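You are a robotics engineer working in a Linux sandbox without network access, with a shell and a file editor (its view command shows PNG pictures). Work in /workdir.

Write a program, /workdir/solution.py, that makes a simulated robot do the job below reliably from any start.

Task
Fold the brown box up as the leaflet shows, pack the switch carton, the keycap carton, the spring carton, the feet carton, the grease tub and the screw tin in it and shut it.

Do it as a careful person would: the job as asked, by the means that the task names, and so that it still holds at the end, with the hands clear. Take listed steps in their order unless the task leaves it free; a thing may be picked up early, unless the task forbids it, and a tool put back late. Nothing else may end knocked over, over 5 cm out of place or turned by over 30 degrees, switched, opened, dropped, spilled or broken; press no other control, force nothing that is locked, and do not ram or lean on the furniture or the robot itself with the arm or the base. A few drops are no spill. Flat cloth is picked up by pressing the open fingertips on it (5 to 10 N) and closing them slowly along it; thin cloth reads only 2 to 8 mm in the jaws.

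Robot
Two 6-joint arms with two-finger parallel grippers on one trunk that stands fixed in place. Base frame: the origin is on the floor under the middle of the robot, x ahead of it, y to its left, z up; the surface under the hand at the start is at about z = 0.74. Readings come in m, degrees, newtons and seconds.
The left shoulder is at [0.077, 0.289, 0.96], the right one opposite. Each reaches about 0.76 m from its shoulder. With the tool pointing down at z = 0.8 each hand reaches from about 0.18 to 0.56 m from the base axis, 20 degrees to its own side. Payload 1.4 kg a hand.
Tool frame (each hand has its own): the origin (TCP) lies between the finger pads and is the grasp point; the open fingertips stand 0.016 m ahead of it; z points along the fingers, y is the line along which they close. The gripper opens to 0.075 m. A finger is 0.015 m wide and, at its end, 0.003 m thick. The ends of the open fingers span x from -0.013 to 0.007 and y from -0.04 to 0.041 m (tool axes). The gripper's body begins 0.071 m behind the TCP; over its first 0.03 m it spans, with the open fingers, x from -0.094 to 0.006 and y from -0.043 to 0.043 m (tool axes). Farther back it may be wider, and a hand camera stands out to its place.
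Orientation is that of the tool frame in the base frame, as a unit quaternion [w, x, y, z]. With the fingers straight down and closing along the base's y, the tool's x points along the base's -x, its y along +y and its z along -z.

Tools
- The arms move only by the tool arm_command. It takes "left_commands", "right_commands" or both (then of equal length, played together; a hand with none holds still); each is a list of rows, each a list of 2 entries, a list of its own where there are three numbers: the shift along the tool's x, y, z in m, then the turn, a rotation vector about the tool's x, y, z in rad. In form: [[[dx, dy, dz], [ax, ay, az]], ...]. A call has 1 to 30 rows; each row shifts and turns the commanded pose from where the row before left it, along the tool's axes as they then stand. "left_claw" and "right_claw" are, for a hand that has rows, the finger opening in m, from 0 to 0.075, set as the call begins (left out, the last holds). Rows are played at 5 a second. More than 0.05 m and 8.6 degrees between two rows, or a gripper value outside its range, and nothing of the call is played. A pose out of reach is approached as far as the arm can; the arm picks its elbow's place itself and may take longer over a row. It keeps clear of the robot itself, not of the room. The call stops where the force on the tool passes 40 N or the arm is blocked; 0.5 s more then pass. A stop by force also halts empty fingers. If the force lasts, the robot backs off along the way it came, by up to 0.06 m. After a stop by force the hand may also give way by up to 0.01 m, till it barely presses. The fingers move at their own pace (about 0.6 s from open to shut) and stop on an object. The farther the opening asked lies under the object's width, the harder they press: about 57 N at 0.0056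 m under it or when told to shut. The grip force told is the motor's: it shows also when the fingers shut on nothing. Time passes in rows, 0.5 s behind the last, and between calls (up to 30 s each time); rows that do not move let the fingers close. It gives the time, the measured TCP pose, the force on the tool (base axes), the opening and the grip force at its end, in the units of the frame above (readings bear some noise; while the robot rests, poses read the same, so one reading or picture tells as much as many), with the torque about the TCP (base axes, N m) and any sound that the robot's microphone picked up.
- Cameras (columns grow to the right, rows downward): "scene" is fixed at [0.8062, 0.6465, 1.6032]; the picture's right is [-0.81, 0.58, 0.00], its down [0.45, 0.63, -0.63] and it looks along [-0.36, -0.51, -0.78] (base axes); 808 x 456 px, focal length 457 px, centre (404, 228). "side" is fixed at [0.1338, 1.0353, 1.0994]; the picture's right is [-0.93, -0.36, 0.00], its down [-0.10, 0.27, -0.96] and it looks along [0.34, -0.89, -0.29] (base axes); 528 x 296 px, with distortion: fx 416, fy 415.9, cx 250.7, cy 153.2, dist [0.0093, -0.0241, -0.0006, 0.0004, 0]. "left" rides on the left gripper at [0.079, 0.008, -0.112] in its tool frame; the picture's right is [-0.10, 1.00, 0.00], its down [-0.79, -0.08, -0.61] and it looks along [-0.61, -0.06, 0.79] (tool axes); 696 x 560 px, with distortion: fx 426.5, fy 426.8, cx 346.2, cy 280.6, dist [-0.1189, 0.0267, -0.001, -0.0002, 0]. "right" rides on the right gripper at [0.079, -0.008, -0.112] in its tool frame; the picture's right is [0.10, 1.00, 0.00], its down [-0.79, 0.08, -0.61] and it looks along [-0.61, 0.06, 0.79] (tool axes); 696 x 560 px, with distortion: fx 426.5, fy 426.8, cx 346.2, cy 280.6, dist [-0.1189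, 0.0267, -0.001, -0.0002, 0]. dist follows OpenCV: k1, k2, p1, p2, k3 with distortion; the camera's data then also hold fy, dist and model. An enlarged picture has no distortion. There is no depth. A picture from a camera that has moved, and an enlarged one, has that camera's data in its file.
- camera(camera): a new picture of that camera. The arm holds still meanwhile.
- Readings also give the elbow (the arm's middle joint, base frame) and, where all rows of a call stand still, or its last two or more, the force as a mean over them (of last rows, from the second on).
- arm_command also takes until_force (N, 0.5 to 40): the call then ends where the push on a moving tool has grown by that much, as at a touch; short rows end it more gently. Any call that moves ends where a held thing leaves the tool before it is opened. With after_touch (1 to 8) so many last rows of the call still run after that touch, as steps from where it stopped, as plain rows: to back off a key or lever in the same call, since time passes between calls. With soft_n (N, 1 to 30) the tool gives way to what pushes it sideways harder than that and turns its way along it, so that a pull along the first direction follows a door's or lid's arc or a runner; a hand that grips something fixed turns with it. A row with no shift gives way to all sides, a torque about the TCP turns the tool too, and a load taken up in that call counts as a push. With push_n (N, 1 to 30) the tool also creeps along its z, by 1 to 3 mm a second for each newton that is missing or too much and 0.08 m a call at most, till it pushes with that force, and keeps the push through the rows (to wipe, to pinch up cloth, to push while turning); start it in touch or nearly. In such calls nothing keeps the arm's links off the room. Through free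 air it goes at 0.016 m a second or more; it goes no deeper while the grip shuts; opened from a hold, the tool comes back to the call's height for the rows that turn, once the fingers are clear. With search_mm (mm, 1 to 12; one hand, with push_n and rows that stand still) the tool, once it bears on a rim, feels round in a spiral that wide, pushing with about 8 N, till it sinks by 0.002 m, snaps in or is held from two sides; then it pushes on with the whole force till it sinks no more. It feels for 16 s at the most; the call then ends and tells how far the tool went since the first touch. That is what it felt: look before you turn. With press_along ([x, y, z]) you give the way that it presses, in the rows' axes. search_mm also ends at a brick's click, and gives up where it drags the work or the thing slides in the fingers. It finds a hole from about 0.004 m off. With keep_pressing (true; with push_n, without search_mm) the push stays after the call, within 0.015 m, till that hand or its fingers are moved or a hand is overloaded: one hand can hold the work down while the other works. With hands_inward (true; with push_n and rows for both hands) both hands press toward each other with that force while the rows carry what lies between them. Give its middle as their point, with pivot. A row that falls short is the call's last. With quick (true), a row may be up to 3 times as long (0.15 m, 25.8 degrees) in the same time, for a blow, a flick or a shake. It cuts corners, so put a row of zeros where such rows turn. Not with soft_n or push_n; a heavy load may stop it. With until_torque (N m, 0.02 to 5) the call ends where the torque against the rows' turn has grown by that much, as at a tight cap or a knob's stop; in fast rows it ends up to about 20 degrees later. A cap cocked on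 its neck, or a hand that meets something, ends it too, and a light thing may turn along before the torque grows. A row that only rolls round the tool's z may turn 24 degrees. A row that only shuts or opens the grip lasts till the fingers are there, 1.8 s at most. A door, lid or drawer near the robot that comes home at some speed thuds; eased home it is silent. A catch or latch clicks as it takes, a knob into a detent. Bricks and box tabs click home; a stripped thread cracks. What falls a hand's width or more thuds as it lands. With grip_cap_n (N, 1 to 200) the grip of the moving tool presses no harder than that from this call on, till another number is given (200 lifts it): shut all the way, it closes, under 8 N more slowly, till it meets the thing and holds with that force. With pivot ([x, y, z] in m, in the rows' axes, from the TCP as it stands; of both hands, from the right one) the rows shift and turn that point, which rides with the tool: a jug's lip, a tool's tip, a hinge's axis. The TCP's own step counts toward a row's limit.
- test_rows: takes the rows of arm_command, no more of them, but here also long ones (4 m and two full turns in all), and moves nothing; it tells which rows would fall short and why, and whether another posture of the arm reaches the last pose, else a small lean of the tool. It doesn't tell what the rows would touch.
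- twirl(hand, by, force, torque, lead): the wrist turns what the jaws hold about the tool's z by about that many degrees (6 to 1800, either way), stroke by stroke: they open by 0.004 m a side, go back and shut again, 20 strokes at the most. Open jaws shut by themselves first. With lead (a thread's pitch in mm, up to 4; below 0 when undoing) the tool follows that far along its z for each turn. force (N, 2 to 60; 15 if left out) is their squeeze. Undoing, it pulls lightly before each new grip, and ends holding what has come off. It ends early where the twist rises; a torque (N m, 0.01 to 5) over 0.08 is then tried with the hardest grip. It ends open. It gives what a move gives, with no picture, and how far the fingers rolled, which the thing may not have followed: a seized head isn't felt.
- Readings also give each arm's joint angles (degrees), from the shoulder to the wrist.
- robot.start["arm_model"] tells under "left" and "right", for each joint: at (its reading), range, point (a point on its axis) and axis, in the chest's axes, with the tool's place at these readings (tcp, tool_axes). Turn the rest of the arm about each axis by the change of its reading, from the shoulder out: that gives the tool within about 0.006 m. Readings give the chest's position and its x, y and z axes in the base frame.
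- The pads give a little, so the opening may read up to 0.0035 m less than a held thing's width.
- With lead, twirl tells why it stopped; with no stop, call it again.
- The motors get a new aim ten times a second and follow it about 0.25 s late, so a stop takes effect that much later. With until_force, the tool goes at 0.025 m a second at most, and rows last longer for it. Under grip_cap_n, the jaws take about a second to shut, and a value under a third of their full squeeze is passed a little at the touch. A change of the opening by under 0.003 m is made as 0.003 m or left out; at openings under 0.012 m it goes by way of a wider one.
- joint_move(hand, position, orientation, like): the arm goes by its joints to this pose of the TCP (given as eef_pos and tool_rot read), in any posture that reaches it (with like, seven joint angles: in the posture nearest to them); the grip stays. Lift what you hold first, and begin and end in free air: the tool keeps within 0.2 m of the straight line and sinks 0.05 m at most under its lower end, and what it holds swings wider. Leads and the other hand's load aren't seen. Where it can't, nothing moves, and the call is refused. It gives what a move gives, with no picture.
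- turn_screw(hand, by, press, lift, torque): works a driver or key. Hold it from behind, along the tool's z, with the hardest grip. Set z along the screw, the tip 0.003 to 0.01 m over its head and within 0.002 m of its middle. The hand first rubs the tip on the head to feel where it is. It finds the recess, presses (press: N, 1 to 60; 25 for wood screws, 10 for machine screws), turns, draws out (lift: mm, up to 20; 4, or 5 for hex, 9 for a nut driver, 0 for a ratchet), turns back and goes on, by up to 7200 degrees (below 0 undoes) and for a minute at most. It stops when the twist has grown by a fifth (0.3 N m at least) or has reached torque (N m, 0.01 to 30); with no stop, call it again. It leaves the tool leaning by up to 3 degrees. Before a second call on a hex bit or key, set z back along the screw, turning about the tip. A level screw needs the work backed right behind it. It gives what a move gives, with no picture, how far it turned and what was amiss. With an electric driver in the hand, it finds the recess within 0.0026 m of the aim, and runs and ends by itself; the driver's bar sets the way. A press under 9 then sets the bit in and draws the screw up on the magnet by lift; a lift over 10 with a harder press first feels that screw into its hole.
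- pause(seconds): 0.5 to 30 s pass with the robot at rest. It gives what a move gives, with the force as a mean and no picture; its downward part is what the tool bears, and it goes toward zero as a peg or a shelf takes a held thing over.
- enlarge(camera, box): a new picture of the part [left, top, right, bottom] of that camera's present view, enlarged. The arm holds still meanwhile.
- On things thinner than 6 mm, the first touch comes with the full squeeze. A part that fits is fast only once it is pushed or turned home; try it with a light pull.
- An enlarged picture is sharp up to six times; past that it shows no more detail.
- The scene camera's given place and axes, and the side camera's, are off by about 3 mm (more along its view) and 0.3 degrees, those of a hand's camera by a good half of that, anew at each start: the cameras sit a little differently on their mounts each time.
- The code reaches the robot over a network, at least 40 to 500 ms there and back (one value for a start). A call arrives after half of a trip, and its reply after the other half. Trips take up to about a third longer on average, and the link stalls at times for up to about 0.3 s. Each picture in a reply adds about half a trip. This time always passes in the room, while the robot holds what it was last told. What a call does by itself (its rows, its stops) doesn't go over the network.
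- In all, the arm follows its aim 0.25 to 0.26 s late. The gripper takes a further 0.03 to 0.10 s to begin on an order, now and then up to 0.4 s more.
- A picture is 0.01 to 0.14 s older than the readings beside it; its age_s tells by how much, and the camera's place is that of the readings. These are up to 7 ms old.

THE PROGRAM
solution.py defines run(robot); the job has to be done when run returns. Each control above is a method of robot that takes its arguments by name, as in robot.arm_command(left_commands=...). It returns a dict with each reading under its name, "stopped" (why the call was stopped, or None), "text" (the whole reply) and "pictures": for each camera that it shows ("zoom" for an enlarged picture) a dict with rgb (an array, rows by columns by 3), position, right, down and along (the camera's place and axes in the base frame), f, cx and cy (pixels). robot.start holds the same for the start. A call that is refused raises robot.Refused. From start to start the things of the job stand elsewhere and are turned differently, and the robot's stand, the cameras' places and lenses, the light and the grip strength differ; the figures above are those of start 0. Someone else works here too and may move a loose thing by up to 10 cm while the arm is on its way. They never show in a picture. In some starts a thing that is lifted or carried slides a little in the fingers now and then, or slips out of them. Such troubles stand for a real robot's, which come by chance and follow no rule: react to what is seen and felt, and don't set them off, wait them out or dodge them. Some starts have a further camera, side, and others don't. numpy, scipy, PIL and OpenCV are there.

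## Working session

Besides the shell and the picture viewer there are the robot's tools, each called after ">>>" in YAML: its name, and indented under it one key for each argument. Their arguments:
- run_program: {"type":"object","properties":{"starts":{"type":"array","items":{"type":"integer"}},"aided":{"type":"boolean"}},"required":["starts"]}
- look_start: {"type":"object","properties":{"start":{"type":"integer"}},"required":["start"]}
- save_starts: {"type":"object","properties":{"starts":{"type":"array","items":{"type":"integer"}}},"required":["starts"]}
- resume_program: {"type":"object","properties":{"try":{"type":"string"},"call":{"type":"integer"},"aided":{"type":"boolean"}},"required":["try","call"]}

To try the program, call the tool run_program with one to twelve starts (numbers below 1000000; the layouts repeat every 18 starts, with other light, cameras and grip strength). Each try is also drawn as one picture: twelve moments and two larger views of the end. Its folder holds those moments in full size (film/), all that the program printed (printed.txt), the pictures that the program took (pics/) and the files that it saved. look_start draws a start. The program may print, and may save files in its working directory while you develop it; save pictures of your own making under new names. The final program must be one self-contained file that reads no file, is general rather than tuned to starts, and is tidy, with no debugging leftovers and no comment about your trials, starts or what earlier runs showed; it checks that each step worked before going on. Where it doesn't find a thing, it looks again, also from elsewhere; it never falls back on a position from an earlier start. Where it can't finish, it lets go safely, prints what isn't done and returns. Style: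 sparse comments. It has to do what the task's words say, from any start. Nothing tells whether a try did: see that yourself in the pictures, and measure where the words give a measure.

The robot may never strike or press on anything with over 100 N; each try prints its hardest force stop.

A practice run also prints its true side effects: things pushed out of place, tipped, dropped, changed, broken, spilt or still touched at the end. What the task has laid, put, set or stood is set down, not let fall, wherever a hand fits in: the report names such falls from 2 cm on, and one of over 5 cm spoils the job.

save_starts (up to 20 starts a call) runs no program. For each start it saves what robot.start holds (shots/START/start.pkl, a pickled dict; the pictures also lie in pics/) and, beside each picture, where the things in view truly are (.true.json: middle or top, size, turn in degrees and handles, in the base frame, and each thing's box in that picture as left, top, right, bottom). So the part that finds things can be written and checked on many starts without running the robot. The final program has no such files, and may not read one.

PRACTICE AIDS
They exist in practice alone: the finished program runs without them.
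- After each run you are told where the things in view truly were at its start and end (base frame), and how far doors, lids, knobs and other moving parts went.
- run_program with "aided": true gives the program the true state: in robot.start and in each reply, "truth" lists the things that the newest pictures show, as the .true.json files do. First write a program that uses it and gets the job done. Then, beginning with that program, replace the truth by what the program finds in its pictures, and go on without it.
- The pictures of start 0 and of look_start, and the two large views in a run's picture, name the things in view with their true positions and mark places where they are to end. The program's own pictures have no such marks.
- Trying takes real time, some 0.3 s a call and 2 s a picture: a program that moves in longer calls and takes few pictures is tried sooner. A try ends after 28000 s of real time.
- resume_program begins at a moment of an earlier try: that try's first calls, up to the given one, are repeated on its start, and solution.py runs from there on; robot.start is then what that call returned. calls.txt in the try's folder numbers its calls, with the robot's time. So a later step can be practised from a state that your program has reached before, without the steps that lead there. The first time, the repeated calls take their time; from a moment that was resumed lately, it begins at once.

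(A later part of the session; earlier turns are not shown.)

```bash
cd /workdir && cat act.py job.py
```

```text
# ---------------------------------------------------------------- the arms

STIFFNESS = np.array([80.0, 80, 80, 10, 10, 10])
OPEN = 0.075
TIP = np.array([0.0, 0.0, 0.0155])


def surface(solids, step=0.009):
    points = []
    for corners in solids:
        for a, b, c in corners[ConvexHull(corners).simplices]:
            n = math.ceil(max(map(np.linalg.norm, (a - b, b - c, c - a))) / step)
            points += [a + (i * (b - a) + j * (c - a)) / n for i in range(n + 1) for j in range(n + 1 - i)]
    points = np.array(points)
    return points[np.unique(np.round(points / step), axis=0, return_index=True)[1]]


CAMERA = block((-0.02, 0.105), (-0.025, 0.025), (-0.145, -0.1))
BODY = surface(hand_solids(0)[:2] + [CAMERA], 0.012)
FINGER = surface(hand_solids(0)[5:], 0.006)
BONE = 0.038


class Trouble(Exception):
    """A step did not work."""


def between(A, B, u):
    turn = Rot.from_rotvec(u * rotvec(A[:3, :3].T @ B[:3, :3])).as_matrix()
    return pose(A[:3, 3] + u * (B[:3, 3] - A[:3, 3]), A[:3, :3] @ turn)


def line(A, B, step=0.03, degrees=7.0):
    """Poses from A (left out) to B, one a row."""
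    angle = math.degrees(np.linalg.norm(rotvec(A[:3, :3].T @ B[:3, :3])))
    n = max(1, math.ceil(np.linalg.norm(B[:3, 3] - A[:3, 3]) / step), math.ceil(angle / degrees))
    return [between(A, B, (i + 1) / n) for i in range(n)]


def shifted(T, by):
    return pose(T[:3, 3] + by, T[:3, :3])


class Arm:
    """One arm: what it reads, what it was told, and how its true pose differs from both."""

    def __init__(self, name, start):
        self.name = name
        self.chain = Chain(start["arm_model"][name], pose(start["chest position"], np.array(start["chest axes"]).T))
        self.zero = np.zeros(6)
        self.fix = np.eye(4)
        self.claw = OPEN
        self.adrift = False
        self.update(start)
        self.mount = inv(self.chain.forward(self.q)) @ View(start["pictures"][name]).told
        self.restart()

    def update(self, reply):
        told = pose(reply[self.name + "_eef_pos"], from_quat(reply[self.name + "_tool_rot"]))
        self.q = self.chain.solve(told, np.radians(reply[self.name + "_joint angles"])[[0, 1, 3, 4, 5, 6]])
        self.opening = reply[self.name + "_opening"]
        self.force = np.array(reply[self.name + "_contact_force"])

    def restart(self, q=None):
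        self.want = (self.q if q is None else q).copy()
        self.lead = np.zeros(6)
        self.push, self.contact = np.zeros(3), TIP
        self.told = self.chain.forward(self.want)

    def true(self, q):
        return self.fix @ self.chain.forward(q + self.zero)

    @property
    def now(self):
        return self.true(self.q)

    @property
    def goal(self):
        return self.true(self.want)

    def joints(self, T):
        return self.chain.guess(inv(self.fix) @ T) - self.zero

    def room(self, q):
        """Degrees left to the nearest joint limit."""
        low, high = self.chain.limits.T
        return math.degrees(min((q - low).min(), (high - q).min(), (q[2] + self.zero[2] - 0.5) / 2))

    def plan(self, path):
        out = []
        for T in path:
            q = self.joints(T)
            if self.room(q) < 0.5:
                raise Trouble(f"the {self.name} hand can't reach {np.round(T[:3, 3], 3)}")
            out.append(self.chain.solve(inv(self.fix) @ T, q + self.zero) - self.zero)
        return out

    def lag(self):
        """How far each joint trails its aim; the shoulder's friction grows with the reach."""
        wrist = apply(self.chain.links(self.want)[3], self.chain.points[3])
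        reach = np.linalg.norm((wrist - self.chain.points[0])[:2])
        return np.radians([0.22, np.interp(reach, [0.22, 0.48], [0.35, 1.05]), 0.5, 0.4, 0.38, 0.42])

    def aim(self):
        """The pose to command: the wanted joints, led by their lag and bent by the wanted push."""
        T, J = self.chain.jacobian(self.want + self.zero)
        torque = J.T @ np.r_[self.push, np.cross(T[:3, :3] @ self.contact, self.push)]
        return self.chain.forward(np.clip(self.want + self.lead + torque / STIFFNESS, *(self.chain.limits + [0.01, -0.01]).T))

    def missing(self, way):
        """The push along a way that would make up for how far the touching point trails its goal."""
        T, J = self.chain.jacobian(self.want + self.zero)
        J = way @ (J[:3] + np.cross(J[3:].T, T[:3, :3] @ self.contact).T)
        return way @ (apply(self.goal, self.contact) - apply(self.now, self.contact)) / (J / STIFFNESS @ J)

    def bow(self):
        """How far the aim lies from the wanted pose."""
        return np.linalg.norm(self.aim()[:3, 3] - self.chain.forward(self.want)[:3, 3])

    def advance(self, q, push):
        lag = self.lag()
        self.lead = np.clip(self.lead + 2 * (q - self.want), -lag, lag)
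        self.want, self.push = q, np.array(push, float)
        return self.aim()

    def bones(self, q):
        """The joints from the shoulder to the wrist."""
        links = self.chain.links(q + self.zero)
        joints = [apply(links[j], self.chain.points[j]) for j in range(1, 4)]
        return apply(self.fix, joints + [apply(links[5] @ self.chain.tool, self.chain.wrist)])

    def solids(self, grow=0.006):
        ball, joints = block(*[(-0.04, 0.04)] * 3), self.bones(self.q)
        return [apply(self.now, part) for part in hand_solids(self.opening, grow) + [CAMERA]] + [
            np.r_[a + ball, b + ball] for a, b in zip(joints[:-1], joints[1:])]

    def cloud(self, q, opening):
        """Points on the fingers, points on the rest of the hand, and points along the arm's bones."""
        T, joints = self.true(q), self.bones(q)
        fingers = np.r_[FINGER + EY * opening / 2, (FINGER + EY * opening / 2) * [1, -1, 1]]
        return apply(T, fingers), apply(T, BODY), np.linspace(joints[:-1], joints[1:], 10).reshape(-1, 3)

    def hull(self, poses=None):
        """What the arm takes up now, or at all these poses."""
        postures = [self.q] if poses is None else map(self.joints, poses)
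        fingers, body, bones = map(np.concatenate, zip(*[self.cloud(q, self.claw) for q in postures]))
        return [(cKDTree(np.r_[fingers[::4], body]), 0.0), (cKDTree(bones), BONE)]


class Rig:
    """Moves both arms by true poses and takes pictures."""

    def __init__(self, robot):
        self.robot = robot
        self.arms = {name: Arm(name, robot.start) for name in OTHER}
        self.left, self.right = self.arms["left"], self.arms["right"]
        self.fixed = {name: View(picture) for name, picture in robot.start["pictures"].items() if name not in OTHER}
        self.reply, self.clicks = None, 0

    def call(self, control, **arguments):
        reply = getattr(self.robot, control)(**arguments)
        if "left_eef_pos" in reply:
            self.reply = reply
            self.clicks += sum(line.count("click") for line in reply["text"].splitlines() if line.startswith("heard"))
            for arm in self.arms.values():
                arm.update(reply)
        return reply

    def send(self, aims, claws, **options):
        """Plays commanded poses, a list for each moving arm."""
        rows = {arm: [] for arm in aims}
        for poses in zip(*aims.values()):
            n = max(len(line(arm.told, T, 0.048, 8.3)) for arm, T in zip(aims, poses))
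            for arm, T in zip(aims, poses):
                for step in [between(arm.told, T, (i + 1) / n) for i in range(n)]:
                    d = inv(arm.told) @ step
                    rows[arm].append([d[:3, 3].tolist(), rotvec(d[:3, :3]).tolist()])
                    arm.told = step
        for arm, claw in claws.items():
            arm.claw = claw
        for i in range(0, len(next(iter(rows.values()))), 30):
            arguments = {arm.name + "_commands": rows[arm][i:i + 30] for arm in rows}
            if i == 0:
                arguments.update({arm.name + "_claw": float(claw) for arm, claw in claws.items()})
            reply = self.call("arm_command", **arguments, **options)
            if reply["stopped"] or "out of reach" in reply["text"]:
                for arm in rows:
                    arm.restart()
                    arm.adrift = True
                raise Trouble(f"a move was stopped: {reply['stopped'] or 'out of reach'}")

    def play(self, paths, claws=None, pushes=None, **options):
        """Follows a list of true poses with each arm in paths, a pose a row.

        pushes gives an arm's force on the work: one to ramp to, or one for each row."""
        claws, pushes = claws or {}, pushes or {}
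        plans = {arm: arm.plan(path) for arm, path in paths.items()}
        plans.update({arm: [arm.want] for arm in list(claws) + list(pushes) if arm not in plans})
        n = max(map(len, plans.values()))
        for arm, plan in plans.items():
            push = np.array(pushes.get(arm, arm.push), float)
            push = list(np.linspace(arm.push, push, len(plan) + 1)[1:] if push.ndim == 1 else push)
            plans[arm] = list(zip(plan + plan[-1:] * (n - len(plan)), push + push[-1:] * (n - len(push))))
        aims = {arm: [] for arm in plans}
        for i in range(n):
            for arm, plan in plans.items():
                aims[arm].append(arm.advance(*plan[i]))
            # A long call whose aim lies far beyond the touch would count as a blocked arm.
            if i == n - 1 or any(len(aims[arm]) > 1 and arm.bow() > 0.048 for arm in plans):
                self.send(aims, claws, **options)
                aims, claws = {arm: [] for arm in plans}, {}

    def move(self, arm, *goals, step=0.03, degrees=7.0, claw=None, push=None, **options):
        path = [arm.goal]
        for T in goals:
            path += line(path[-1], T, step, degrees)
        self.play({arm: path[1:]}, {} if claw is None else {arm: claw}, {} if push is None else {arm: push}, **options)

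    def press(self, arm, push, rows=2):
        self.play({arm: [arm.goal] * rows}, pushes={arm: push})

    def track(self, arm, T, ways, claw=None):
        """One step against the card's spring; along each of ways (direction, least, most) the push grows by what was missing.

        If the other hand bears down on the work, it pushes back."""
        push = sum(way * np.clip(way @ arm.push + 0.6 * arm.missing(way), least, most) for way, least, most in ways)
        other, pushes = self.arms[OTHER[arm.name]], {arm: push}
        if other.push[2] < -5:
            pushes[other] = np.r_[-0.4 * push[:2], other.push[2]]
        self.play({arm: [T]}, {} if claw is None else {arm: claw}, pushes)

    def grip(self, arm, claw, rows=3, **options):
        self.send({arm: [arm.told] * rows}, {arm: claw}, **options)

    def settle(self, arm, within=0.0008, tries=4):
        """In free air: works off what the joints' friction has left."""
        for _ in range(tries):
            if np.linalg.norm(apply(arm.now, arm.contact) - apply(arm.goal, arm.contact)) < within:
                break
            miss = arm.want - arm.q
            way = np.sign(miss) * (np.abs(miss) > 0.001)
            held = (arm.lead + miss) * way
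            arm.lead = np.where(way == 0, arm.lead, way * np.maximum(held, 0.6 * arm.lag()))
            self.send({arm: [arm.aim()] * 2}, {})

    def swing(self, arm, T):
        """By the joints, through free air; also tells the arm its aim afresh."""
        q = arm.plan([T])[0]
        aim = arm.chain.forward(q)
        self.call("joint_move", hand=arm.name, position=aim[:3, 3].tolist(), orientation=to_quat(aim[:3, :3]),
                  like=np.degrees(np.insert(q, 2, 0)).tolist())
        arm.restart(q)
        arm.adrift = False

    def picture(self, name, around=None, size=None):
        """A new view; of a fixed camera enlarged to size (m) round a point, if given."""
        if name in self.arms:
            arm = self.arms[name]
            view = View(self.call("camera", camera=name)["pictures"][name], arm.now @ arm.mount)
            view.q = arm.q
            view.hide([apply(arm.now, part) for part in hand_solids(arm.opening, 0.002)])
            view.hide(self.arms[OTHER[name]].solids())
            return view
        whole = self.fixed[name]
        if around is None:
            view = View(self.call("camera", camera=name)["pictures"][name], whole.T)
        else:
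            half = 0.5 * size * whole.f[0] / np.linalg.norm(around - whole.T[:3, 3]) * whole.size / whole.size[1]
            half = np.minimum(half, whole.size / 2 - 1)
            middle = np.clip(whole.pixels(around), half, whole.size - half)
            reply = self.call("enlarge", camera=name, box=[int(v) for v in np.r_[middle - half, middle + half]])
            view = View(reply["pictures"]["zoom"])
            view.T = whole.T @ inv(whole.told) @ view.told
        for arm in self.arms.values():
            view.hide(arm.solids())
        return view


# ---------------------------------------------------------------- moving about

FAR = 0.64
PLATFORM = np.array([0.17, 0.0, 0.895])
KEEP, SAG, CREEP = 0.6, 2.0, 5.5


def leaning(degrees, toward, y):
    """Tool axes: fingers down but leaning so that they point toward a compass angle; y is the closing line's angle."""
    heading = rot(EZ, toward) @ EX
    return rot(np.cross(heading, EZ), degrees) @ frame(-EZ, rot(EZ, y) @ EX)


def at(point, R, tip=TIP):
    """The tool pose that puts its point tip at a point given in mm."""
    return pose(np.asarray(point, float) / 1000 - R @ tip, R)


def crease(box, name):
    """A crease's frame: x across the flat panel, y along the crease from its middle, z out of the parent's inner face."""
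    parent, point, axis, outline = PANELS[name]
    middle = point + axis * ((outline - point) @ axis).mean()
    return box.panels()[parent] @ pose(middle, np.column_stack([np.cross(EZ, axis), -axis, EZ]))


def width(name):
    _, point, axis, outline = PANELS[name]
    return 1000 * ((outline - point) @ np.cross(EZ, axis)).max()


def polar(r, degrees, along=0.0):
    return np.array([r * math.cos(math.radians(degrees)), along, r * math.sin(math.radians(degrees))])


def astride(degrees, lean, flip):
    """Tool axes in a crease's frame, with the fingers flat along a panel folded that far."""
    z, x = -polar(1, degrees), flip * EY
    return np.column_stack([x, np.cross(z, x), z]) @ turn_about(0 * EY, EY, math.radians(lean))[:3, :3]


def corner(lean, y=0.0):
    """The point of the fingertip that leads when the hand leans."""
    return TIP + [-0.005 * np.clip(lean / 10, -1, 1), y / 1000, 0]


def settled(rest, held, seconds):
    """Where a crease springs back to after being held folded."""
    return max(rest, rest + (KEEP * held - SAG - rest) * (1 - math.exp(-seconds / CREEP)))


def card_gap(box, points, names):
    least, frames = 1.0, box.panels()
    for name in names:
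        outline = PANELS[name][3]
        p = apply(inv(frames[name]), points)
        edge = np.roll(outline, -1, 0) - outline
        normal = np.c_[edge[:, 1], -edge[:, 0]] / np.linalg.norm(edge, axis=1)[:, None]
        beside = (p[:, :2] @ normal.T - (outline[:, :2] * normal).sum(1)).max(1)
        least = min(least, np.hypot(np.maximum(beside, 0), p[:, 2]).min() - CARD / 2)
    return least


class Worker:
    """Knows where the box is and keeps the arms clear of it, of the room and of each other."""

    def __init__(self, robot):
        self.rig = Rig(robot)
        self.left, self.right = self.rig.left, self.rig.right
        self.box = None
        self.stock = 0.04
        self.weight = None

    def other(self, arm):
        return self.rig.arms[OTHER[arm.name]]

    def gap(self, arm, q, opening, box=None, touched=(), other=None):
        """The least room round an arm, in m; the fingers may meet what touched names."""
        box = box or self.box
        fingers, body, bones = arm.cloud(q, opening)
        hand = np.r_[fingers, body]
        other = self.other(arm).hull() if other is None else other
        gaps = [body[:, 2].min() - TABLE, fingers[:, 2].min() - TABLE + (0.014 if "table" in touched else 0),
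                bones[:, 2].min() - BONE - TABLE, FAR - hand[:, 0].max(), (hand - PLATFORM)[:, [0, 2]].max(1).min(),
                np.maximum(hand[:, 1] + 0.02, hand[:, 2] - TABLE - self.stock).min() if self.stock else 1.0,
                card_gap(box, body, NAMES), card_gap(box, bones, NAMES) - BONE,
                card_gap(box, fingers, [name for name in NAMES if name not in touched])]
        for tree, radius in other:
            gaps += [tree.query(hand[::4])[0].min() - radius - 0.016, tree.query(bones)[0].min() - radius - BONE - 0.02]
        self.why = int(np.argmin(gaps))
        return min(gaps)

    def choose(self, options, touched, what, avoid=None):
        """The best of options (cost, arm, way, [(pose, opening, box), ...]) that is within reach and clear.

        avoid stands in for the other arm's present hull."""
        ranked = []
        for cost, arm, way, keys in options:
            room = 15.0
            for T, _, _ in keys:
                room = min(room, arm.room(arm.joints(T)))
                if room < 3:
                    break
            else:
                ranked.append((cost - 0.5 * room, len(ranked), arm, way, keys))
        best = (np.inf, None, None)
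        hulls = {arm: self.other(arm).hull() if avoid is None else avoid for arm in (self.left, self.right)}
        for cost, _, arm, way, keys in sorted(ranked):
            if cost >= best[0]:
                break
            gap = 0.012
            for T, opening, box in keys:
                gap = min(gap, self.gap(arm, arm.joints(T), opening, box, touched, hulls[arm]))
                if gap < 0.003:
                    break
            else:
                best = min(best, (cost + 1500 * (0.012 - gap), arm, way), key=lambda b: b[0])
        if best[1] is None:
            raise Trouble(f"no hand gets at {what}")
        log('choose', what, best[1].name, str(best[2])[:40], round(best[0], 1), 'of', len(ranked))
        return best[1:]

    def travel(self, arm, T, claw=None):
        """Through free air to a pose, over whatever is in the way."""
        if arm.adrift:
            self.rig.swing(arm, arm.now)
        opening = max(arm.claw, claw or 0)
        ends = [arm.want, arm.plan([T])[0]]
        other = self.other(arm).hull()
        needed = min([0.025] + [self.gap(arm, q, opening, other=other) - 0.003 for q in ends])

        def raised(T, height):
            inward = (arm.chain.points[0] - T[:3, 3]) * [1, 1, 0]
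            lift = max(0.0, height - T[2, 3])
            return shifted(T, lift * EZ + unit(inward) * lift * np.interp(np.linalg.norm(inward), [0.42, 0.55], [0, 0.6]))

        def joined(A, B):
            a, b = arm.joints(A), arm.joints(B)
            n = max(1, math.ceil(np.abs((b - a) * [0.5, 0.5, 0.4, 0.25, 0.25, 0.22]).max() / 0.028))
            return [arm.true(a + (b - a) * (i + 1) / n) for i in range(n - 1)] + [B]

        best = (-1.0, None)
        for height, by_home in itertools.product((0.0, 0.86, 0.9, 0.95, 1.0, 1.05), (False, True)):
            A, B = raised(arm.goal, height), raised(T, height)
            middle = joined(A, self.home(arm)) + joined(self.home(arm), B) if by_home else joined(A, B)
            path = line(arm.goal, A, 0.025) + middle + (line(B, T, 0.025) if height > T[2, 3] else [])
            joints = [arm.joints(P) for P in path]
            if min(map(arm.room, joints)) > 1 and np.abs(np.diff([arm.want] + joints, axis=0)).max() < 1:
                gap = min(self.gap(arm, q, opening, other=other) for q in joints)
                best = max(best, (gap - 0.002 * by_home, path), key=lambda b: b[0])
                if best[0] >= needed:
                    break
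        if best[0] < min(needed, 0.005):
            raise Trouble(f"the {arm.name} hand has no free way to {np.round(T[:3, 3], 3)}")
        self.rig.play({arm: best[1]}, {} if claw is None else {arm: claw})

    def home(self, arm):
        return pose([0.27, 0.42, 0.96] if arm is self.left else [0.30, -0.22, 0.95], leaning(0, 0, 90))

    def pause(self, seconds):
        self.rig.call("pause", seconds=seconds)

    # ------------------------------------------------------------ looking

    def survey(self):
        """Finds the blank, and by it how far the arms and cameras truly are from where they read."""
        rig = self.rig
        for arm in (self.right, self.left):
            rig.swing(arm, self.home(arm))
        scene = rig.picture("scene")
        self.box = seek_box(scene, Box(x=0.45, y=0.2))
        self.box = fit([scene], self.box, dict(x=0.01, y=0.01, yaw=2), [None], (4, 3, 2, 2))[0]
        centre = pose([self.box["x"], self.box["y"], TABLE])
        stations = {
            self.left: [((-30, 130, 130), 0, 0, 0), ((-60, -10, 70), 0, 0, 10), ((-90, -20, 70), 35, 200, 20),
                        ((-50, -60, 130), 10, 0, 90), ((-20, 30, 90), 35, -80, 45), ((-30, 30, 80), 45, 0, 90),
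                        ((-40, 40, 110), 10, 0, 160), ((-30, 90, 90), 0, 0, 90)],
            self.right: [((-80, -200, 130), 0, 0, 140), ((-50, -150, 120), 10, 60, 130), ((-30, -90, 80), 20, 60, 180),
                         ((-20, -30, 100), 40, 60, 150), ((-40, -60, 80), 35, 60, 70), ((-60, -120, 110), 30, 60, 220)]}
        views = {}
        for arm, places in stations.items():
            views[arm] = []
            for point, *angles in places:
                T = centre @ at(point, leaning(*angles))
                if arm.room(arm.joints(T)) > 3 and self.gap(arm, arm.joints(T), OPEN) > 0.035:
                    self.travel(arm, T, OPEN)
                    views[arm].append(rig.picture(arm.name))
            self.travel(arm, self.home(arm))
            arm.mount = fit_mount(views[arm], arm.mount, arm.opening)
            for view in list(views[arm]):
                view.T = arm.true(view.q) @ arm.mount
                seek_camera(view, self.box)
                report = fit([view], self.box, {}, [(0.015, 3, view.T[:3, 3] + 0.15 * view.T[:3, 2])], (12, 8, 5, 3, 2, 2))[1]
                log(arm.name, 'view', round(share(report), 2), report[0, 1].sum())
                if share(report) < 0.6 or report[0, 1].sum() < 40:
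                    views[arm].remove(view)
        self.calibrate(views)

    def calibrate(self, views):
        """Finds the joints' zero errors and the blank's place that together explain the hand cameras' views."""
        box, B = self.box, self.box.frame
        spread = np.radians([1, 1.5, 2, 3, 2, 3])
        points = apply(inv(B), edge_points(box)[0] + EZ * CARD / 2)
        seen = {view: seen_edges(view, box, view.T) for arm in views for view in views[arm]}

        def placed(x):
            return box.but(x=box["x"] + 0.005 * x[0], y=box["y"] + 0.005 * x[1], yaw=box["yaw"] + 0.4 * x[2])

        def misses(x):
            out, moved = [x], apply(placed(x).frame, points)
            for arm, zero in zip(views, x[3:].reshape(2, 6) * spread):
                for view in views[arm]:
                    index, _, uv, normal = seen[view]
                    miss = ((view.pixels(moved[index], arm.chain.forward(view.q + zero) @ arm.mount) - uv) * normal).sum(1)
                    out.append(miss * 1.5 / math.sqrt(len(miss)) * (1 + np.mean(miss ** 2) / 16) ** -0.3)
            return np.concatenate(out)

        result = least_squares(misses, np.zeros(15))
        log('calibration', result.x, 'px', np.array([np.linalg.norm(m) / 1.5 for m in np.split(result.fun[15:], np.cumsum([len(s[0]) for s in seen.values()])[:-1])]))
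        self.box = placed(result.x)
        for arm, zero in zip(views, result.x[3:].reshape(2, 6) * spread):
            arm.zero = zero
        view = self.overview()
        view.T = self.box.frame @ inv(B) @ view.T
        report = fit([view], self.box, {}, [(0.004, 0.3, self.box.frame[:3, 3])])[1]
        self.rig.fixed["scene"].T = view.T @ inv(view.told) @ self.rig.fixed["scene"].told
        log('scene', share(report))

    def overview(self):
        corners = np.concatenate([apply(T, PANELS[name][3]) for name, T in self.box.panels().items()])
        middle = (corners.min(0) + corners.max(0)) / 2
        return self.rig.picture("scene", middle, 1.7 * np.linalg.norm(corners - middle, axis=1).max())

    def look(self, arm=None, **free):
        """Finds the box and the creases named in free (name: spread) anew; corrects the arm's idea of its pose, too."""
        views, loose = [self.overview()], [None]
        unsure = [name for name in free if free[name] >= 8]
        sure = [name for name in NAMES if not set(unsure) & set(lineage(name))]
        place = dict(x=0.006, y=0.006, yaw=2.0)
        box, report = fit(views, self.box, dict(place, **{key: free[key] for key in PLACE if key in free}), loose, (20, 12, 8, 5, 3, 2), sure)
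        if share(report, sure) < 0.55:
            other, found = fit(views, seek_box(views[0], self.box, 0.11, 30), place, loose, (8, 5, 3, 2), sure)
            if found[0, 0].sum() > 1.2 * report[0, 0].sum():
                box = other
        if arm:
            arm.fix = np.eye(4)
            views.append(self.rig.picture(arm.name))
            loose.append((0.002, 0.5, arm.now[:3, 3]))
            before = views[1].T
            if unsure:
                box = fit(views, box, place, loose, (12, 8, 5, 3), sure)[0]
        for name in unsure:
            box = seek_fold(views, box, [name], 3 * free[name])
        self.box, report = fit(views, box, dict(free, **place), loose, (5, 3, 2, 2) if unsure else (12, 8, 5, 3, 2, 2))
        if arm:
            arm.fix = views[1].T @ inv(before)
        check(self, views, report, free, arm)
        return report

    def weigh(self, arm, spots, force, avoid=None):
        """Holds the box down by pressing shut fingers on it at one of the spots (panel, x, y in mm), clear of avoid."""
        def tool(way, lift=0.0):
            (_, x, y), *angles = way
            return self.box.frame @ at((x, y, 1.5 + lift), leaning(*angles))

        touched = [spot[0] for spot in spots] + ["table"]
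        if self.weight is arm:
            if self.gap(arm, arm.q, 0, touched=touched, other=avoid) > 0.005:
                return
            self.unweigh()
        away = apply(self.box.frame, np.r_[spots[0][1:], 0] / 1000) - arm.chain.points[0]
        heading = round(math.degrees(math.atan2(away[1], away[0])) - self.box["yaw"])
        ways = itertools.product(spots, (0, 15, 25, 35, 45), heading + np.array([0, -30, 30, -60, 60]), heading + np.arange(-180, 180, 45))
        options = [(2 * spots.index(way[0]) + 0.1 * abs(way[1] - 25), arm, way, [(tool(way, lift), 0, self.box) for lift in (0, 40)])
                   for way in ways]
        way = self.choose(options, touched, "a place to hold the box down", avoid)[1]
        arm.contact = TIP
        self.travel(arm, tool(way, 40), 0.0)
        self.rig.move(arm, tool(way, 8), tool(way), step=0.008)
        self.rig.press(arm, -force * EZ, 4)
        self.weight = arm

    def unweigh(self):
        arm, self.weight = self.weight, None
        if arm:
            self.rig.press(arm, 0 * EZ, 4)
            self.rig.move(arm, shifted(arm.goal, 0.04 * EZ), step=0.015)

    def rest(self, arm):
        if self.weight is arm:
            self.unweigh()
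        self.travel(arm, self.home(arm))
```

```bash
cd /workdir && cat fold.py
```

```text
# ---------------------------------------------------------------- folding

PACKING = dict(x=0.39, y=0.12, yaw=-10.0)


def blend(a, b, u):
    return a.but({key: a[key] + u * (b[key] - a[key]) for key in a})


def tipped(box, degrees):
    """The box tipped about its back crease so that its front rises, or for less than 0 about its front crease."""
    rise = 0.0815 * math.sin(math.radians(abs(degrees)))
    return box.but(roll=-degrees, z=rise, back=box["back"] + max(degrees, 0))


def bent(box, name, by):
    """The box with a panel turned further; creases in a row share the turn."""
    names = lineage(name)[:-1] if name in ("inner", "tuck") else [name]
    return box.but({name: box[name] + by / len(names) for name in names})


class Grasp:
    """A hand's hold on a panel by its faces: r from the crease, along it, slanting toward its end."""

    def __init__(self, name, r, along, slant, flip, inset=0.0):
        self.name, self.r, self.along, self.slant, self.flip, self.inset = name, r, along, slant, flip, inset

    def like(self, box, T, inset):
        """This hold with the hand turned as at pose T."""
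        grasps = [Grasp(self.name, self.r, self.along, slant, flip, inset) for slant in range(-30, 31, 5) for flip in (1, -1)]
        return max(grasps, key=lambda grasp: np.trace(grasp.tool(box)[:3, :3].T @ T[:3, :3]))

    def __repr__(self):
        return str((self.r, self.along, self.slant, self.flip))

    def tool(self, box, back=0.0, aside=0.0):
        degrees = box[self.name]
        return crease(box, self.name) @ at(polar(self.r, degrees, self.along) + polar(aside - self.inset, degrees - 90),
                                           astride(degrees, self.flip * self.slant, self.flip), TIP + EZ * back / 1000)


class Job(Worker):
    def hook(self, name):
        """One fingertip holds the card down by the crease while the other lifts the panel by its edge."""
        rig, rest = self.rig, max(self.box[name], 0.0)
        inside, flat = 7.0, rest < 7
        span = polar(width(name), rest)[0] + inside
        wide = span + 6
        level = 90 - math.degrees((3.2 if flat else 1.0) / wide)

        def tool(way, opening, degrees, lift=0.0):
            along, lean, flip = way[:3]
            return crease(self.box, name) @ at((-inside, along, 1.5 + lift), astride(degrees, lean, flip), corner(lean, -flip * opening / 2))

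        clear = polar(width(name), rest)[2] + 25
        options = [(0.2 * abs(way[1]) + 0.02 * abs(way[0]) - 0.4 * way[3], arm, way,
                    [(tool(way, wide, level, clear), wide / 1000, self.box), (tool(way, wide, level), wide / 1000, self.box),
                     (tool(way, wide + 10, 90 + way[3]), (wide + 10) / 1000, self.box.but({name: rest + way[3]}))])
                   for arm in (self.left, self.right)
                   for way in itertools.product((0, -25, 25, -50, 50), (0, 10, -10, 20, -20, 30), (1, -1),
                                                (22,) if flat else (55, 48, 42, 35, 28, 22))]
        arm, way = self.choose(options, (name, PANELS[name][0], "table"), f"the {name} panel's edge")
        arm.contact = corner(way[1], -way[2] * wide / 2)
        self.travel(arm, tool(way, wide, level, clear), wide / 1000)
        self.look(arm, **{name: 3})
        rig.move(arm, tool(way, wide, level, 7), step=0.015)
        rig.settle(arm)
        rig.move(arm, tool(way, wide, level), step=0.003)
        rig.press(arm, -16 * EZ, 4)
        if flat:
            fingers = (inv(crease(self.box, name)) @ arm.now)[:3, 2]
            level = math.degrees(math.atan2(-fingers[2], -fingers[0])) - 0.1
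            rig.move(arm, tool(way, wide, level))
        tilt(self, arm, name)
        rig.play({arm: [tool(way, span, level)] * 7}, {arm: 0.0}, grip_cap_n=5 if flat else 6)
        shut = 1000 * arm.opening
        arm.contact = corner(way[1], -way[2] * shut / 2)
        if flat or rest > 20:
            rig.grip(arm, (shut - (1.5 if flat else 3)) / 1000, 2, grip_cap_n=200)
        tilt(self, arm, name)
        for turn in (13, way[3]) if flat else way[3:]:
            rig.move(arm, tool(way, shut, 90 + turn), degrees=2.5, push=-13 * EZ)
            if not self.grips(arm):
                break
            self.pause(9)
            tilt(self, arm, name)
            if self.grips(arm):
                self.box[name] = settled(self.box[name], rest + 1.15 * turn, 9)
        loose = min(shut + 16, 1000 * OPEN)
        rig.play({arm: [tool(way, loose, 90 + turn)] * 3}, {arm: loose / 1000}, grip_cap_n=200)
        rig.press(arm, 0 * EZ, 4)
        rig.move(arm, tool(way, loose, 90 + turn, 10), tool(way, loose, 90 + turn / 3, polar(width(name), self.box[name])[2] + 25), step=0.015)
        self.look(arm, **{name: 6})

    def grips(self, arm):
        return arm.opening > 0.001 and self.rig.reply[arm.name + "_grasp_force"] > 0.8

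    def pinch(self, grasps, plans, aheads=(0,), arms=None, spots=None):
        """Takes a panel by its faces, so that one of the plans (cost, states of the box) can follow.

        grasps holds (cost, grasp); the hand may come at a low panel steeper, by one of aheads (degrees).
        With spots, the other hand first holds the box down at one of them."""
        rig, name = self.rig, grasps[0][1].name

        def onset(grasp, ahead, back):
            aside = 0.5 * (grasp.r + width(name)) * math.sin(math.radians(ahead))
            return grasp.tool(self.box.but({name: self.box[name] + ahead}), back, aside), 0.024 + 0.0004 * ahead

        options = [(cost + more + 0.25 * ahead, arm, (grasp, ahead, plan),
                    [onset(grasp, ahead, back) + (self.box,) for back in (40, 0)] + [(grasp.tool(box), CARD, box) for box in plan])
                   for arm in arms or (self.left, self.right) for cost, grasp in grasps for more, plan in plans for ahead in aheads]
        arm, (grasp, ahead, plan) = self.choose(options, (name,), f"the {name} panel", [] if spots else None)
        if spots:
            poses = [onset(grasp, ahead, back)[0] for back in (40, 0)] + [grasp.tool(box, back) for box in plan for back in (0, 45)]
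            self.weigh(self.other(arm), spots, 9, arm.hull(poses) + arm.hull())
        arm.contact = TIP
        self.travel(arm, *onset(grasp, ahead, 40))
        self.look(arm, **{name: 3})
        rig.move(arm, onset(grasp, ahead, 0)[0], step=0.012)
        self.box = bent(self.box, name, ahead)
        shut = grasp.tool(self.box)
        rig.play({arm: line(arm.goal, shut, 0.008) + [shut] * 3}, {arm: 0.0}, grip_cap_n=200)
        state(self, arm)
        if not self.grips(arm):
            raise Trouble(f"the {name} panel was missed")
        return arm, grasp, plan

    def steer(self, holds, box, pushes=None, step=0.01, degrees=4.0):
        """Brings the box to a new state by the pinched panels; holds gives each arm's grasp."""
        n = 2
        for grasp in holds.values():
            ends = [grasp.tool(blend(self.box, box, u)) for u in np.linspace(0, 1, 5)]
            n = max(n, math.ceil(sum(len(line(A, B, step / 10, degrees / 10)) for A, B in zip(ends[:-1], ends[1:])) / 10))
        states = [blend(self.box, box, (i + 1) / n) for i in range(n)]
        self.rig.play({arm: list(map(grasp.tool, states)) for arm, grasp in holds.items()}, {}, pushes)
        self.box = Box(box)

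    def release(self, arm, grasp):
        self.rig.press(arm, 0 * EZ, 2)
        self.rig.grip(arm, 0.026)
        self.rig.move(arm, grasp.tool(self.box, 45), step=0.015)

    def side(self, name, place):
        """Raises a side wall; once it is held, the blank is also drawn to its place."""
        for _ in range(10):
            rest = self.box[name]
            if rest > 87.5:
                return
            if rest > 28:
                grasps = [(0.2 * abs(slant) + 0.02 * abs(along), Grasp(name, 31, along, slant, flip))
                          for along in (0, -40, 40) for slant in (0, 10, -10, 20, -20, 30, -30) for flip in (1, -1)]
                upright = self.box.but({name: 90})
                plans = [(0.5 * (135 - to), [upright, upright.but(place), upright.but(place, **{name: to})]) for to in (135, 130, 125)]
                try:
                    arm, grasp, plan = self.pinch(grasps, plans, (5, 15, 25, 32) if rest < 70 else (0,))
                except Trouble as e:
                    log(e)
                else:
                    self.steer({arm: grasp}, plan[0], {arm: -4 * EZ})
                    if place:
                        self.rig.press(arm, 0 * EZ)
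                        self.steer({arm: grasp}, plan[1], step=0.006, degrees=2)
                        self.look()
                    self.crimp(arm, grasp, plan[2][name], 154)
                    self.look(arm, **{name: 6})
                    continue
            self.hook(name)
        raise Trouble(f"the {name} side won't stay up")

    def carry(self, place, names=("near", "far"), arms=None):
        """Draws the box to a place by one of its walls."""
        for name in names:
            grasps = [(0.1 * abs(slant) + 0.05 * abs(along), Grasp(name, 33, along, slant, flip))
                      for along in (0, -30, 30) for slant in (0, 15, -15, 30, -30) for flip in (1, -1)]
            try:
                arm, grasp, _ = self.pinch(grasps, [(0, [blend(self.box, self.box.but(place), u) for u in (0.5, 1)])], arms=arms)
                break
            except Trouble:
                if name == names[-1]:
                    raise
        self.steer({arm: grasp}, self.box.but(place), step=0.006, degrees=2)
        self.release(arm, grasp)
        self.look(arm)

    def ear(self, name):
        """Bends an ear well past square, so that it springs back to square."""
        side = PANELS[name][0]
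        up = np.sign(crease(self.box, name)[2, 1])
        grasps = [(0.2 * abs(lean), Grasp(name, r, 8 * up, -up * (90 + lean), flip))
                  for r in (38, 33) for lean in (0, 10, -10, -20, -30) for flip in (1, -1)]
        plans = [(1.5 * (152 - to), [self.box.but({name: a}) for a in (30, 60, 90, 120, to)]) for to in (152, 148, 144, 140)]
        across = 1 if side == "near" else -1
        spots = [("inner", across * x, -172) for x in (75, 40, 0)]
        arm, grasp, plan = self.pinch(grasps, plans, arms=[self.left], spots=spots)
        rest, to = self.box[name], plan[-1][name]
        self.steer({arm: grasp}, self.box.but({name: to}), degrees=3)
        snap(self, 'to'); state(self, arm)
        self.pause(18)
        self.steer({arm: grasp}, self.box.but({name: settled(rest, to, 99)}), degrees=6)
        self.release(arm, grasp)
        self.look(arm, **{name: 8, side: 3})

    def ears(self):
        for side, ends in (("near", ("front", "back")), ("far", ("front", "back"))):
            self.rest(self.left)
            for end in ends:
                self.ear(f"{side} {end} ear")
        self.rest(self.right)

    def wall_grasps(self, name):
        return [(0.1 * abs(slant) + 0.05 * abs(along), Grasp(name, 33, along, slant, flip))
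                for along in (0, -30, 30) for slant in (0, 15, -15, 30, -30) for flip in (1, -1)]

    def front(self):
        """One hand tips the box so that the other can take the flat front by its faces and raise it."""
        rig, left, right, flat = self.rig, self.left, self.right, self.box
        back = np.sign(crease(flat, "near")[:3, 1] @ flat.frame[:3, 1])
        grasps = [(0.2 * (20 - slant), Grasp("near", 33, 40 * back, -slant * back, flip)) for slant in (20, 10, 0) for flip in (1, -1)]
        _, side, (raised, _) = self.pinch(grasps, [(0, [tipped(flat, 14), flat.but(PACKING)])], arms=[left])
        self.steer({left: side}, raised, {left: 1.0 * EZ}, degrees=2)
        self.look(roll=3, pitch=2, z=0.004, front=2, back=3)
        flat = flat.but({key: self.box[key] for key in ("x", "y", "yaw")})
        grasps = [(0.1 * abs(slant) + 0.05 * abs(along), Grasp("inner", 30, along, slant, flip))
                  for along in (0, -20, 20, -40, 40) for slant in (0, 15, -15, 30, -30) for flip in (1, -1)]
        plans = [(-1.0 * less, [flat.but(front=40, rim=3, inner=7), flat.but(front=90, inner=less)]) for less in (0, -6, -12, -18)]
        _, grasp, (half, up) = self.pinch(grasps, plans, (20, 27, 34), [right])
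        snap(self, 'pinched', size=0.4)
        right.contact = TIP + 0.037 * EZ
        self.steer({left: side, right: grasp}, half, {left: -12 * EZ, right: 3 * half.panels()["front"][:3, 2]})
        snap(self, 'half', size=0.4); state(self, left); state(self, right)
        for u in np.minimum(np.arange(1, 33) / 18, 1):
            box = blend(half, up, u)
            rig.track(right, grasp.tool(box), [(box.panels()["front"][:3, 2], 0, 7)])
            if u in (0.5,): snap(self, 'on', size=0.4); state(self, left); state(self, right)
        self.box = up
        snap(self, 'held', size=0.4); state(self, left); state(self, right)
        self.steer({right: grasp}, up.but(front=settled(0, 90, 99)), {right: 0 * EZ, left: -12 * EZ})
        right.contact = TIP
        self.release(right, grasp)
        self.rest(right)
        rig.press(left, 0 * EZ, 4)
        self.steer({left: side}, self.box.but(PACKING), step=0.006, degrees=2)
        self.release(left, side)
        self.rest(left)
        self.look(front=8, rim=3, inner=8)

    def roll(self):
        """A finger rolls the inner wall over the ears, with the other finger behind the front wall."""
        rig, arm = self.rig, self.right

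        def begin():
            return self.box["front"] + self.box["rim"] + self.box["inner"]

        def shape(slope):
            front, rim = (np.interp(slope, (min(begin(), 114), 115, 165, 180, 225, 270), values) for values in (
                (self.box["front"], 90, 90, 86, 88, 90), (self.box["rim"], 14, 58, 70, 85, 90)))
            return self.box.but(front=front, rim=rim, inner=slope - front - rim)

        def hand(slope):
            return [np.interp(slope, (50, 130, 180, 200, 225, 240), values) for values in (
                (42, 30, 22, 18, 7, 0), (27, 27, 29, 30, 35, 39), (0.01, 0.05, 0.05, 0.045, 0.037, 0.031))]

        def tool(way, slope, back=0.0):
            (along, slant, flip), (lean, r, opening), box = way, hand(slope), shape(slope)
            point = polar(r, box["inner"], along) + polar(1.5 + back, box["inner"] - 90)
            R = box.frame[:3, :3] @ rot(EX, lean) @ rot(EY, slant) @ frame(-EZ, flip * EY)
            return at(1000 * apply(crease(box, "inner"), point / 1000), R, TIP + EY * flip * opening / 2)

        options = [(0.1 * abs(way[1]) + 0.05 * abs(way[0]), arm, way,
                    [(tool(way, slope), hand(slope)[2], shape(slope)) for slope in (begin(), 115, 165, 200, 240)])
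                   for way in itertools.product((0, -15, 15, 30), (0, -10, 10, -20), (1, -1))]
        way = self.choose(options, ("front", "rim", "inner", "near front ear", "far front ear"), "the inner wall")[1]
        self.travel(arm, tool(way, begin(), 20) @ pose(-0.02 * EZ), hand(begin())[2])
        self.look(arm, front=3, rim=3, inner=3)
        rig.move(arm, tool(way, begin(), 12), tool(way, begin(), 4), step=0.008)
        inward = self.box.frame[:3, 1]
        for slope in np.r_[np.arange(begin() + 5, 163, 5.5), np.arange(165, 241, 3.75)]:
            least, most = (np.interp(slope, (130, 160, 175, 230), values) for values in ((0, 0, -2, -2), (2, 1, 0, 1)))
            arm.contact = TIP + EY * way[2] * arm.opening / 2
            rig.track(arm, tool(way, slope), [(inward, least, most), (EZ, -8 if slope < 222 else -3, 2)], hand(slope)[2])
            if slope in (165, 195, 225, 240): state(self, arm); snap(self, f'{slope:.0f}', (0, -70, 30), 0.25)
        self.box = shape(270)
        return Grasp("front", 17, way[0] * crease(self.box, "front")[:3, 1] @ self.box.frame[:3, 0], 0, 1).like(self.box, arm.goal, 3.5)

    def lock(self, grasp):
        """Squeezes the inner wall over the base, then lets it sink till its tabs click into their slots."""
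        rig, arm = self.rig, self.right
        arm.contact, rig.clicks = TIP, 0
        for pull in (3, 6, 9):
            rig.play({arm: [grasp.tool(self.box, 0, -9)] * 2}, pushes={arm: pull * EZ})
            rig.play({arm: [grasp.tool(self.box, 0, -4)] + [grasp.tool(self.box)] * 4}, {arm: 0.0}, grip_cap_n=200)
            state(self, arm); snap(self, 'squeezed', (0, -70, 30), 0.25)
            if arm.opening < 0.0125:
                break
            rig.grip(arm, 0.028)
        for _ in range(3):
            rig.press(arm, 0 * EZ)
            rig.grip(arm, 0.0, 6, grip_cap_n=10)
            rig.press(arm, -18 * EZ, 4)
            rig.grip(arm, 0.0, 2, grip_cap_n=200)
            state(self, arm); snap(self, 'down', (0, -70, 30), 0.25)
            if rig.clicks >= 2:
                break
        rig.press(arm, 0 * EZ, 4)
        self.box.update(rim=82, inner=98)
        return rig.clicks >= 2

    def back(self, hold):
        """One hand tips the box by its front wall, so that the other can take the flat lid by its tuck and raise it."""
        rig, left, right, flat = self.rig, self.left, self.right, self.box
        self.steer({right: hold}, tipped(flat, -16), {right: -2 * EZ}, degrees=2)
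        self.look(roll=3, pitch=2, z=0.004, back=3, lid=3, tuck=3)
        flat = flat.but({key: self.box[key] for key in ("x", "y", "yaw")})
        grasps = [(0.1 * abs(slant) + 0.05 * abs(along), Grasp("tuck", 24, along, slant, flip))
                  for along in (0, -25, 25, -50, 50) for slant in (0, 15, -15, 30, -30, 45, -45) for flip in (1, -1)]
        plans = [(0, [flat.but(back=35, lid=4, tuck=4), flat.but(back=90, lid=22, tuck=0)])]
        _, grasp, (half, up) = self.pinch(grasps, plans, (10, 17, 24, 31), [left])
        snap(self, 'pinched', (0, 100, 50), 0.5)
        self.steer({left: grasp, right: hold}, half, {right: -10 * EZ, left: half.panels()["back"][:3, :3] @ (0, 1.5, 0.8)})
        snap(self, 'half', (0, 100, 50), 0.5); state(self, left); state(self, right)
        self.steer({left: grasp}, up, {left: up.panels()["back"][:3, :3] @ (0, 2, 0.7)})
        self.pause(14)
        snap(self, 'up', (0, 100, 50), 0.5); state(self, left); state(self, right)
        self.steer({left: grasp}, up.but(back=settled(0, 88, 99), lid=settled(0, 22, 99)), {left: 0 * EZ})
        self.release(left, grasp)
        self.look(left, back=8, lid=4, tuck=8)

    def bend(self, name, grasps, least, angles, spots=None):
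        """Bends a standing panel far over, so that it springs back to least degrees or more."""
        for _ in range(4):
            rest = self.box[name]
            if rest >= least:
                return
            plans = [(0.6 * (angles[0] - to), [self.box.but({name: a}) for a in np.linspace(rest, to, 6)[1:]])
                     for to in angles if KEEP * to - SAG > rest + 1]
            arm, grasp, plan = self.pinch(grasps, plans, arms=[self.left], spots=spots)
            to = plan[-1][name]
            self.steer({arm: grasp}, self.box.but({name: to}), degrees=3)
            snap(self, f'{name} {to}', 1000 * apply(inv(self.box.frame), arm.now[:3, 3]), 0.3); state(self, arm)
            self.pause(18)
            self.steer({arm: grasp}, self.box.but({name: settled(rest, to, 99)}), degrees=6)
            self.release(arm, grasp)
            self.look(arm, **{name: 8}, **self.loose(name))
        if self.box[name] < least - 4:
            raise Trouble(f"the {name} won't stay folded")

    def squeeze(self, name, to):
        """With one finger behind the lid, the other sweeps a standing wing over and presses it nearly flat."""
        rig, arm = self.rig, self.left
        top = np.sign(crease(self.box, name)[:3, 1] @ self.box.panels()["lid"][:3, 1])

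        def stage(degrees):
            x, _, z = polar(36, degrees) + polar(1.5, degrees - 90)
            return x, z, np.interp(degrees, (100, 130), (-9, -1.5))

        def tool(way, x, front, behind, back=0.0):
            slant, flip = way
            R = rot(EZ, slant * top) @ frame(-top * EY, flip * EZ)
            edge = 0.006 if R[0, 0] < 0 else -0.014
            return crease(self.box, name) @ at((x, 60 * top, (front + behind) / 2), R, TIP + [edge, 0, back / 1000])

        def start():
            return (polar(45, self.box[name])[0] + 9,) + stage(90)[1:]

        options = [(0.1 * abs(way[0]), arm, way,
                    [(tool(way, *start(), back), 0.045, self.box) for back in (45, 0)]
                    + [(tool(way, *stage(a)), (stage(a)[1] - stage(a)[2]) / 1000, self.box.but({name: a})) for a in (120, to)])
                   for way in itertools.product(range(-40, 41, 10), (1, -1))]
        way = self.choose(options, (name, "lid", "tuck"), f"the {name}")[1]
        arm.contact = TIP
        self.travel(arm, tool(way, *start(), 45), 0.045)
        self.look(arm, **{name: 3}, **self.loose(name))
        rig.move(arm, tool(way, *start()), step=0.012)
        inboard = -crease(self.box, name)[:3, 0]
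        for degrees in np.linspace(self.box[name], to, 16):
            x, front, behind = stage(degrees)
            rig.track(arm, tool(way, x, front, behind), [(inboard, 0, 3)], (front - behind) / 1000)
        snap(self, f'{name} {to}', 1000 * apply(inv(self.box.frame), arm.now[:3, 3]), 0.2); state(self, arm)
        self.pause(18)
        self.box[name] = settled(self.box[name], to, 99)
        rig.play({arm: [tool(way, *stage(a)) for a in np.linspace(to, 90, 6)] + [tool(way, *start())]}, {arm: 0.045}, {arm: 0 * EZ})
        rig.move(arm, tool(way, *start(), 45), step=0.015)
        self.look(arm, **{name: 8}, **self.loose(name))

    def loose(self, name):
        return {parent: 3 for parent in lineage(name)[1:-1]}

    def flaps(self):
        for name in ("near wing", "far wing"):
            top = np.sign(crease(self.box, name)[:3, 1] @ self.box.panels()["lid"][:3, 1])
            grasps = [(0.02 * slant, Grasp(name, 33, 55 * top, -slant * top, flip)) for slant in range(20, 111, 10) for flip in (1, -1)]
            self.bend(name, grasps, 42, range(140, 79, -10))
            for _ in range(3):
                if self.box[name] < 92:
                    self.squeeze(name, 165)
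        grasps = [(0.1 * abs(slant) + 0.05 * abs(along), Grasp("tuck", 26, along, slant, flip))
                  for along in (0, -25, 25) for slant in (0, 15, -15, 30, -30) for flip in (1, -1)]
        self.bend("tuck", grasps, 56, (112, 106, 100))
```

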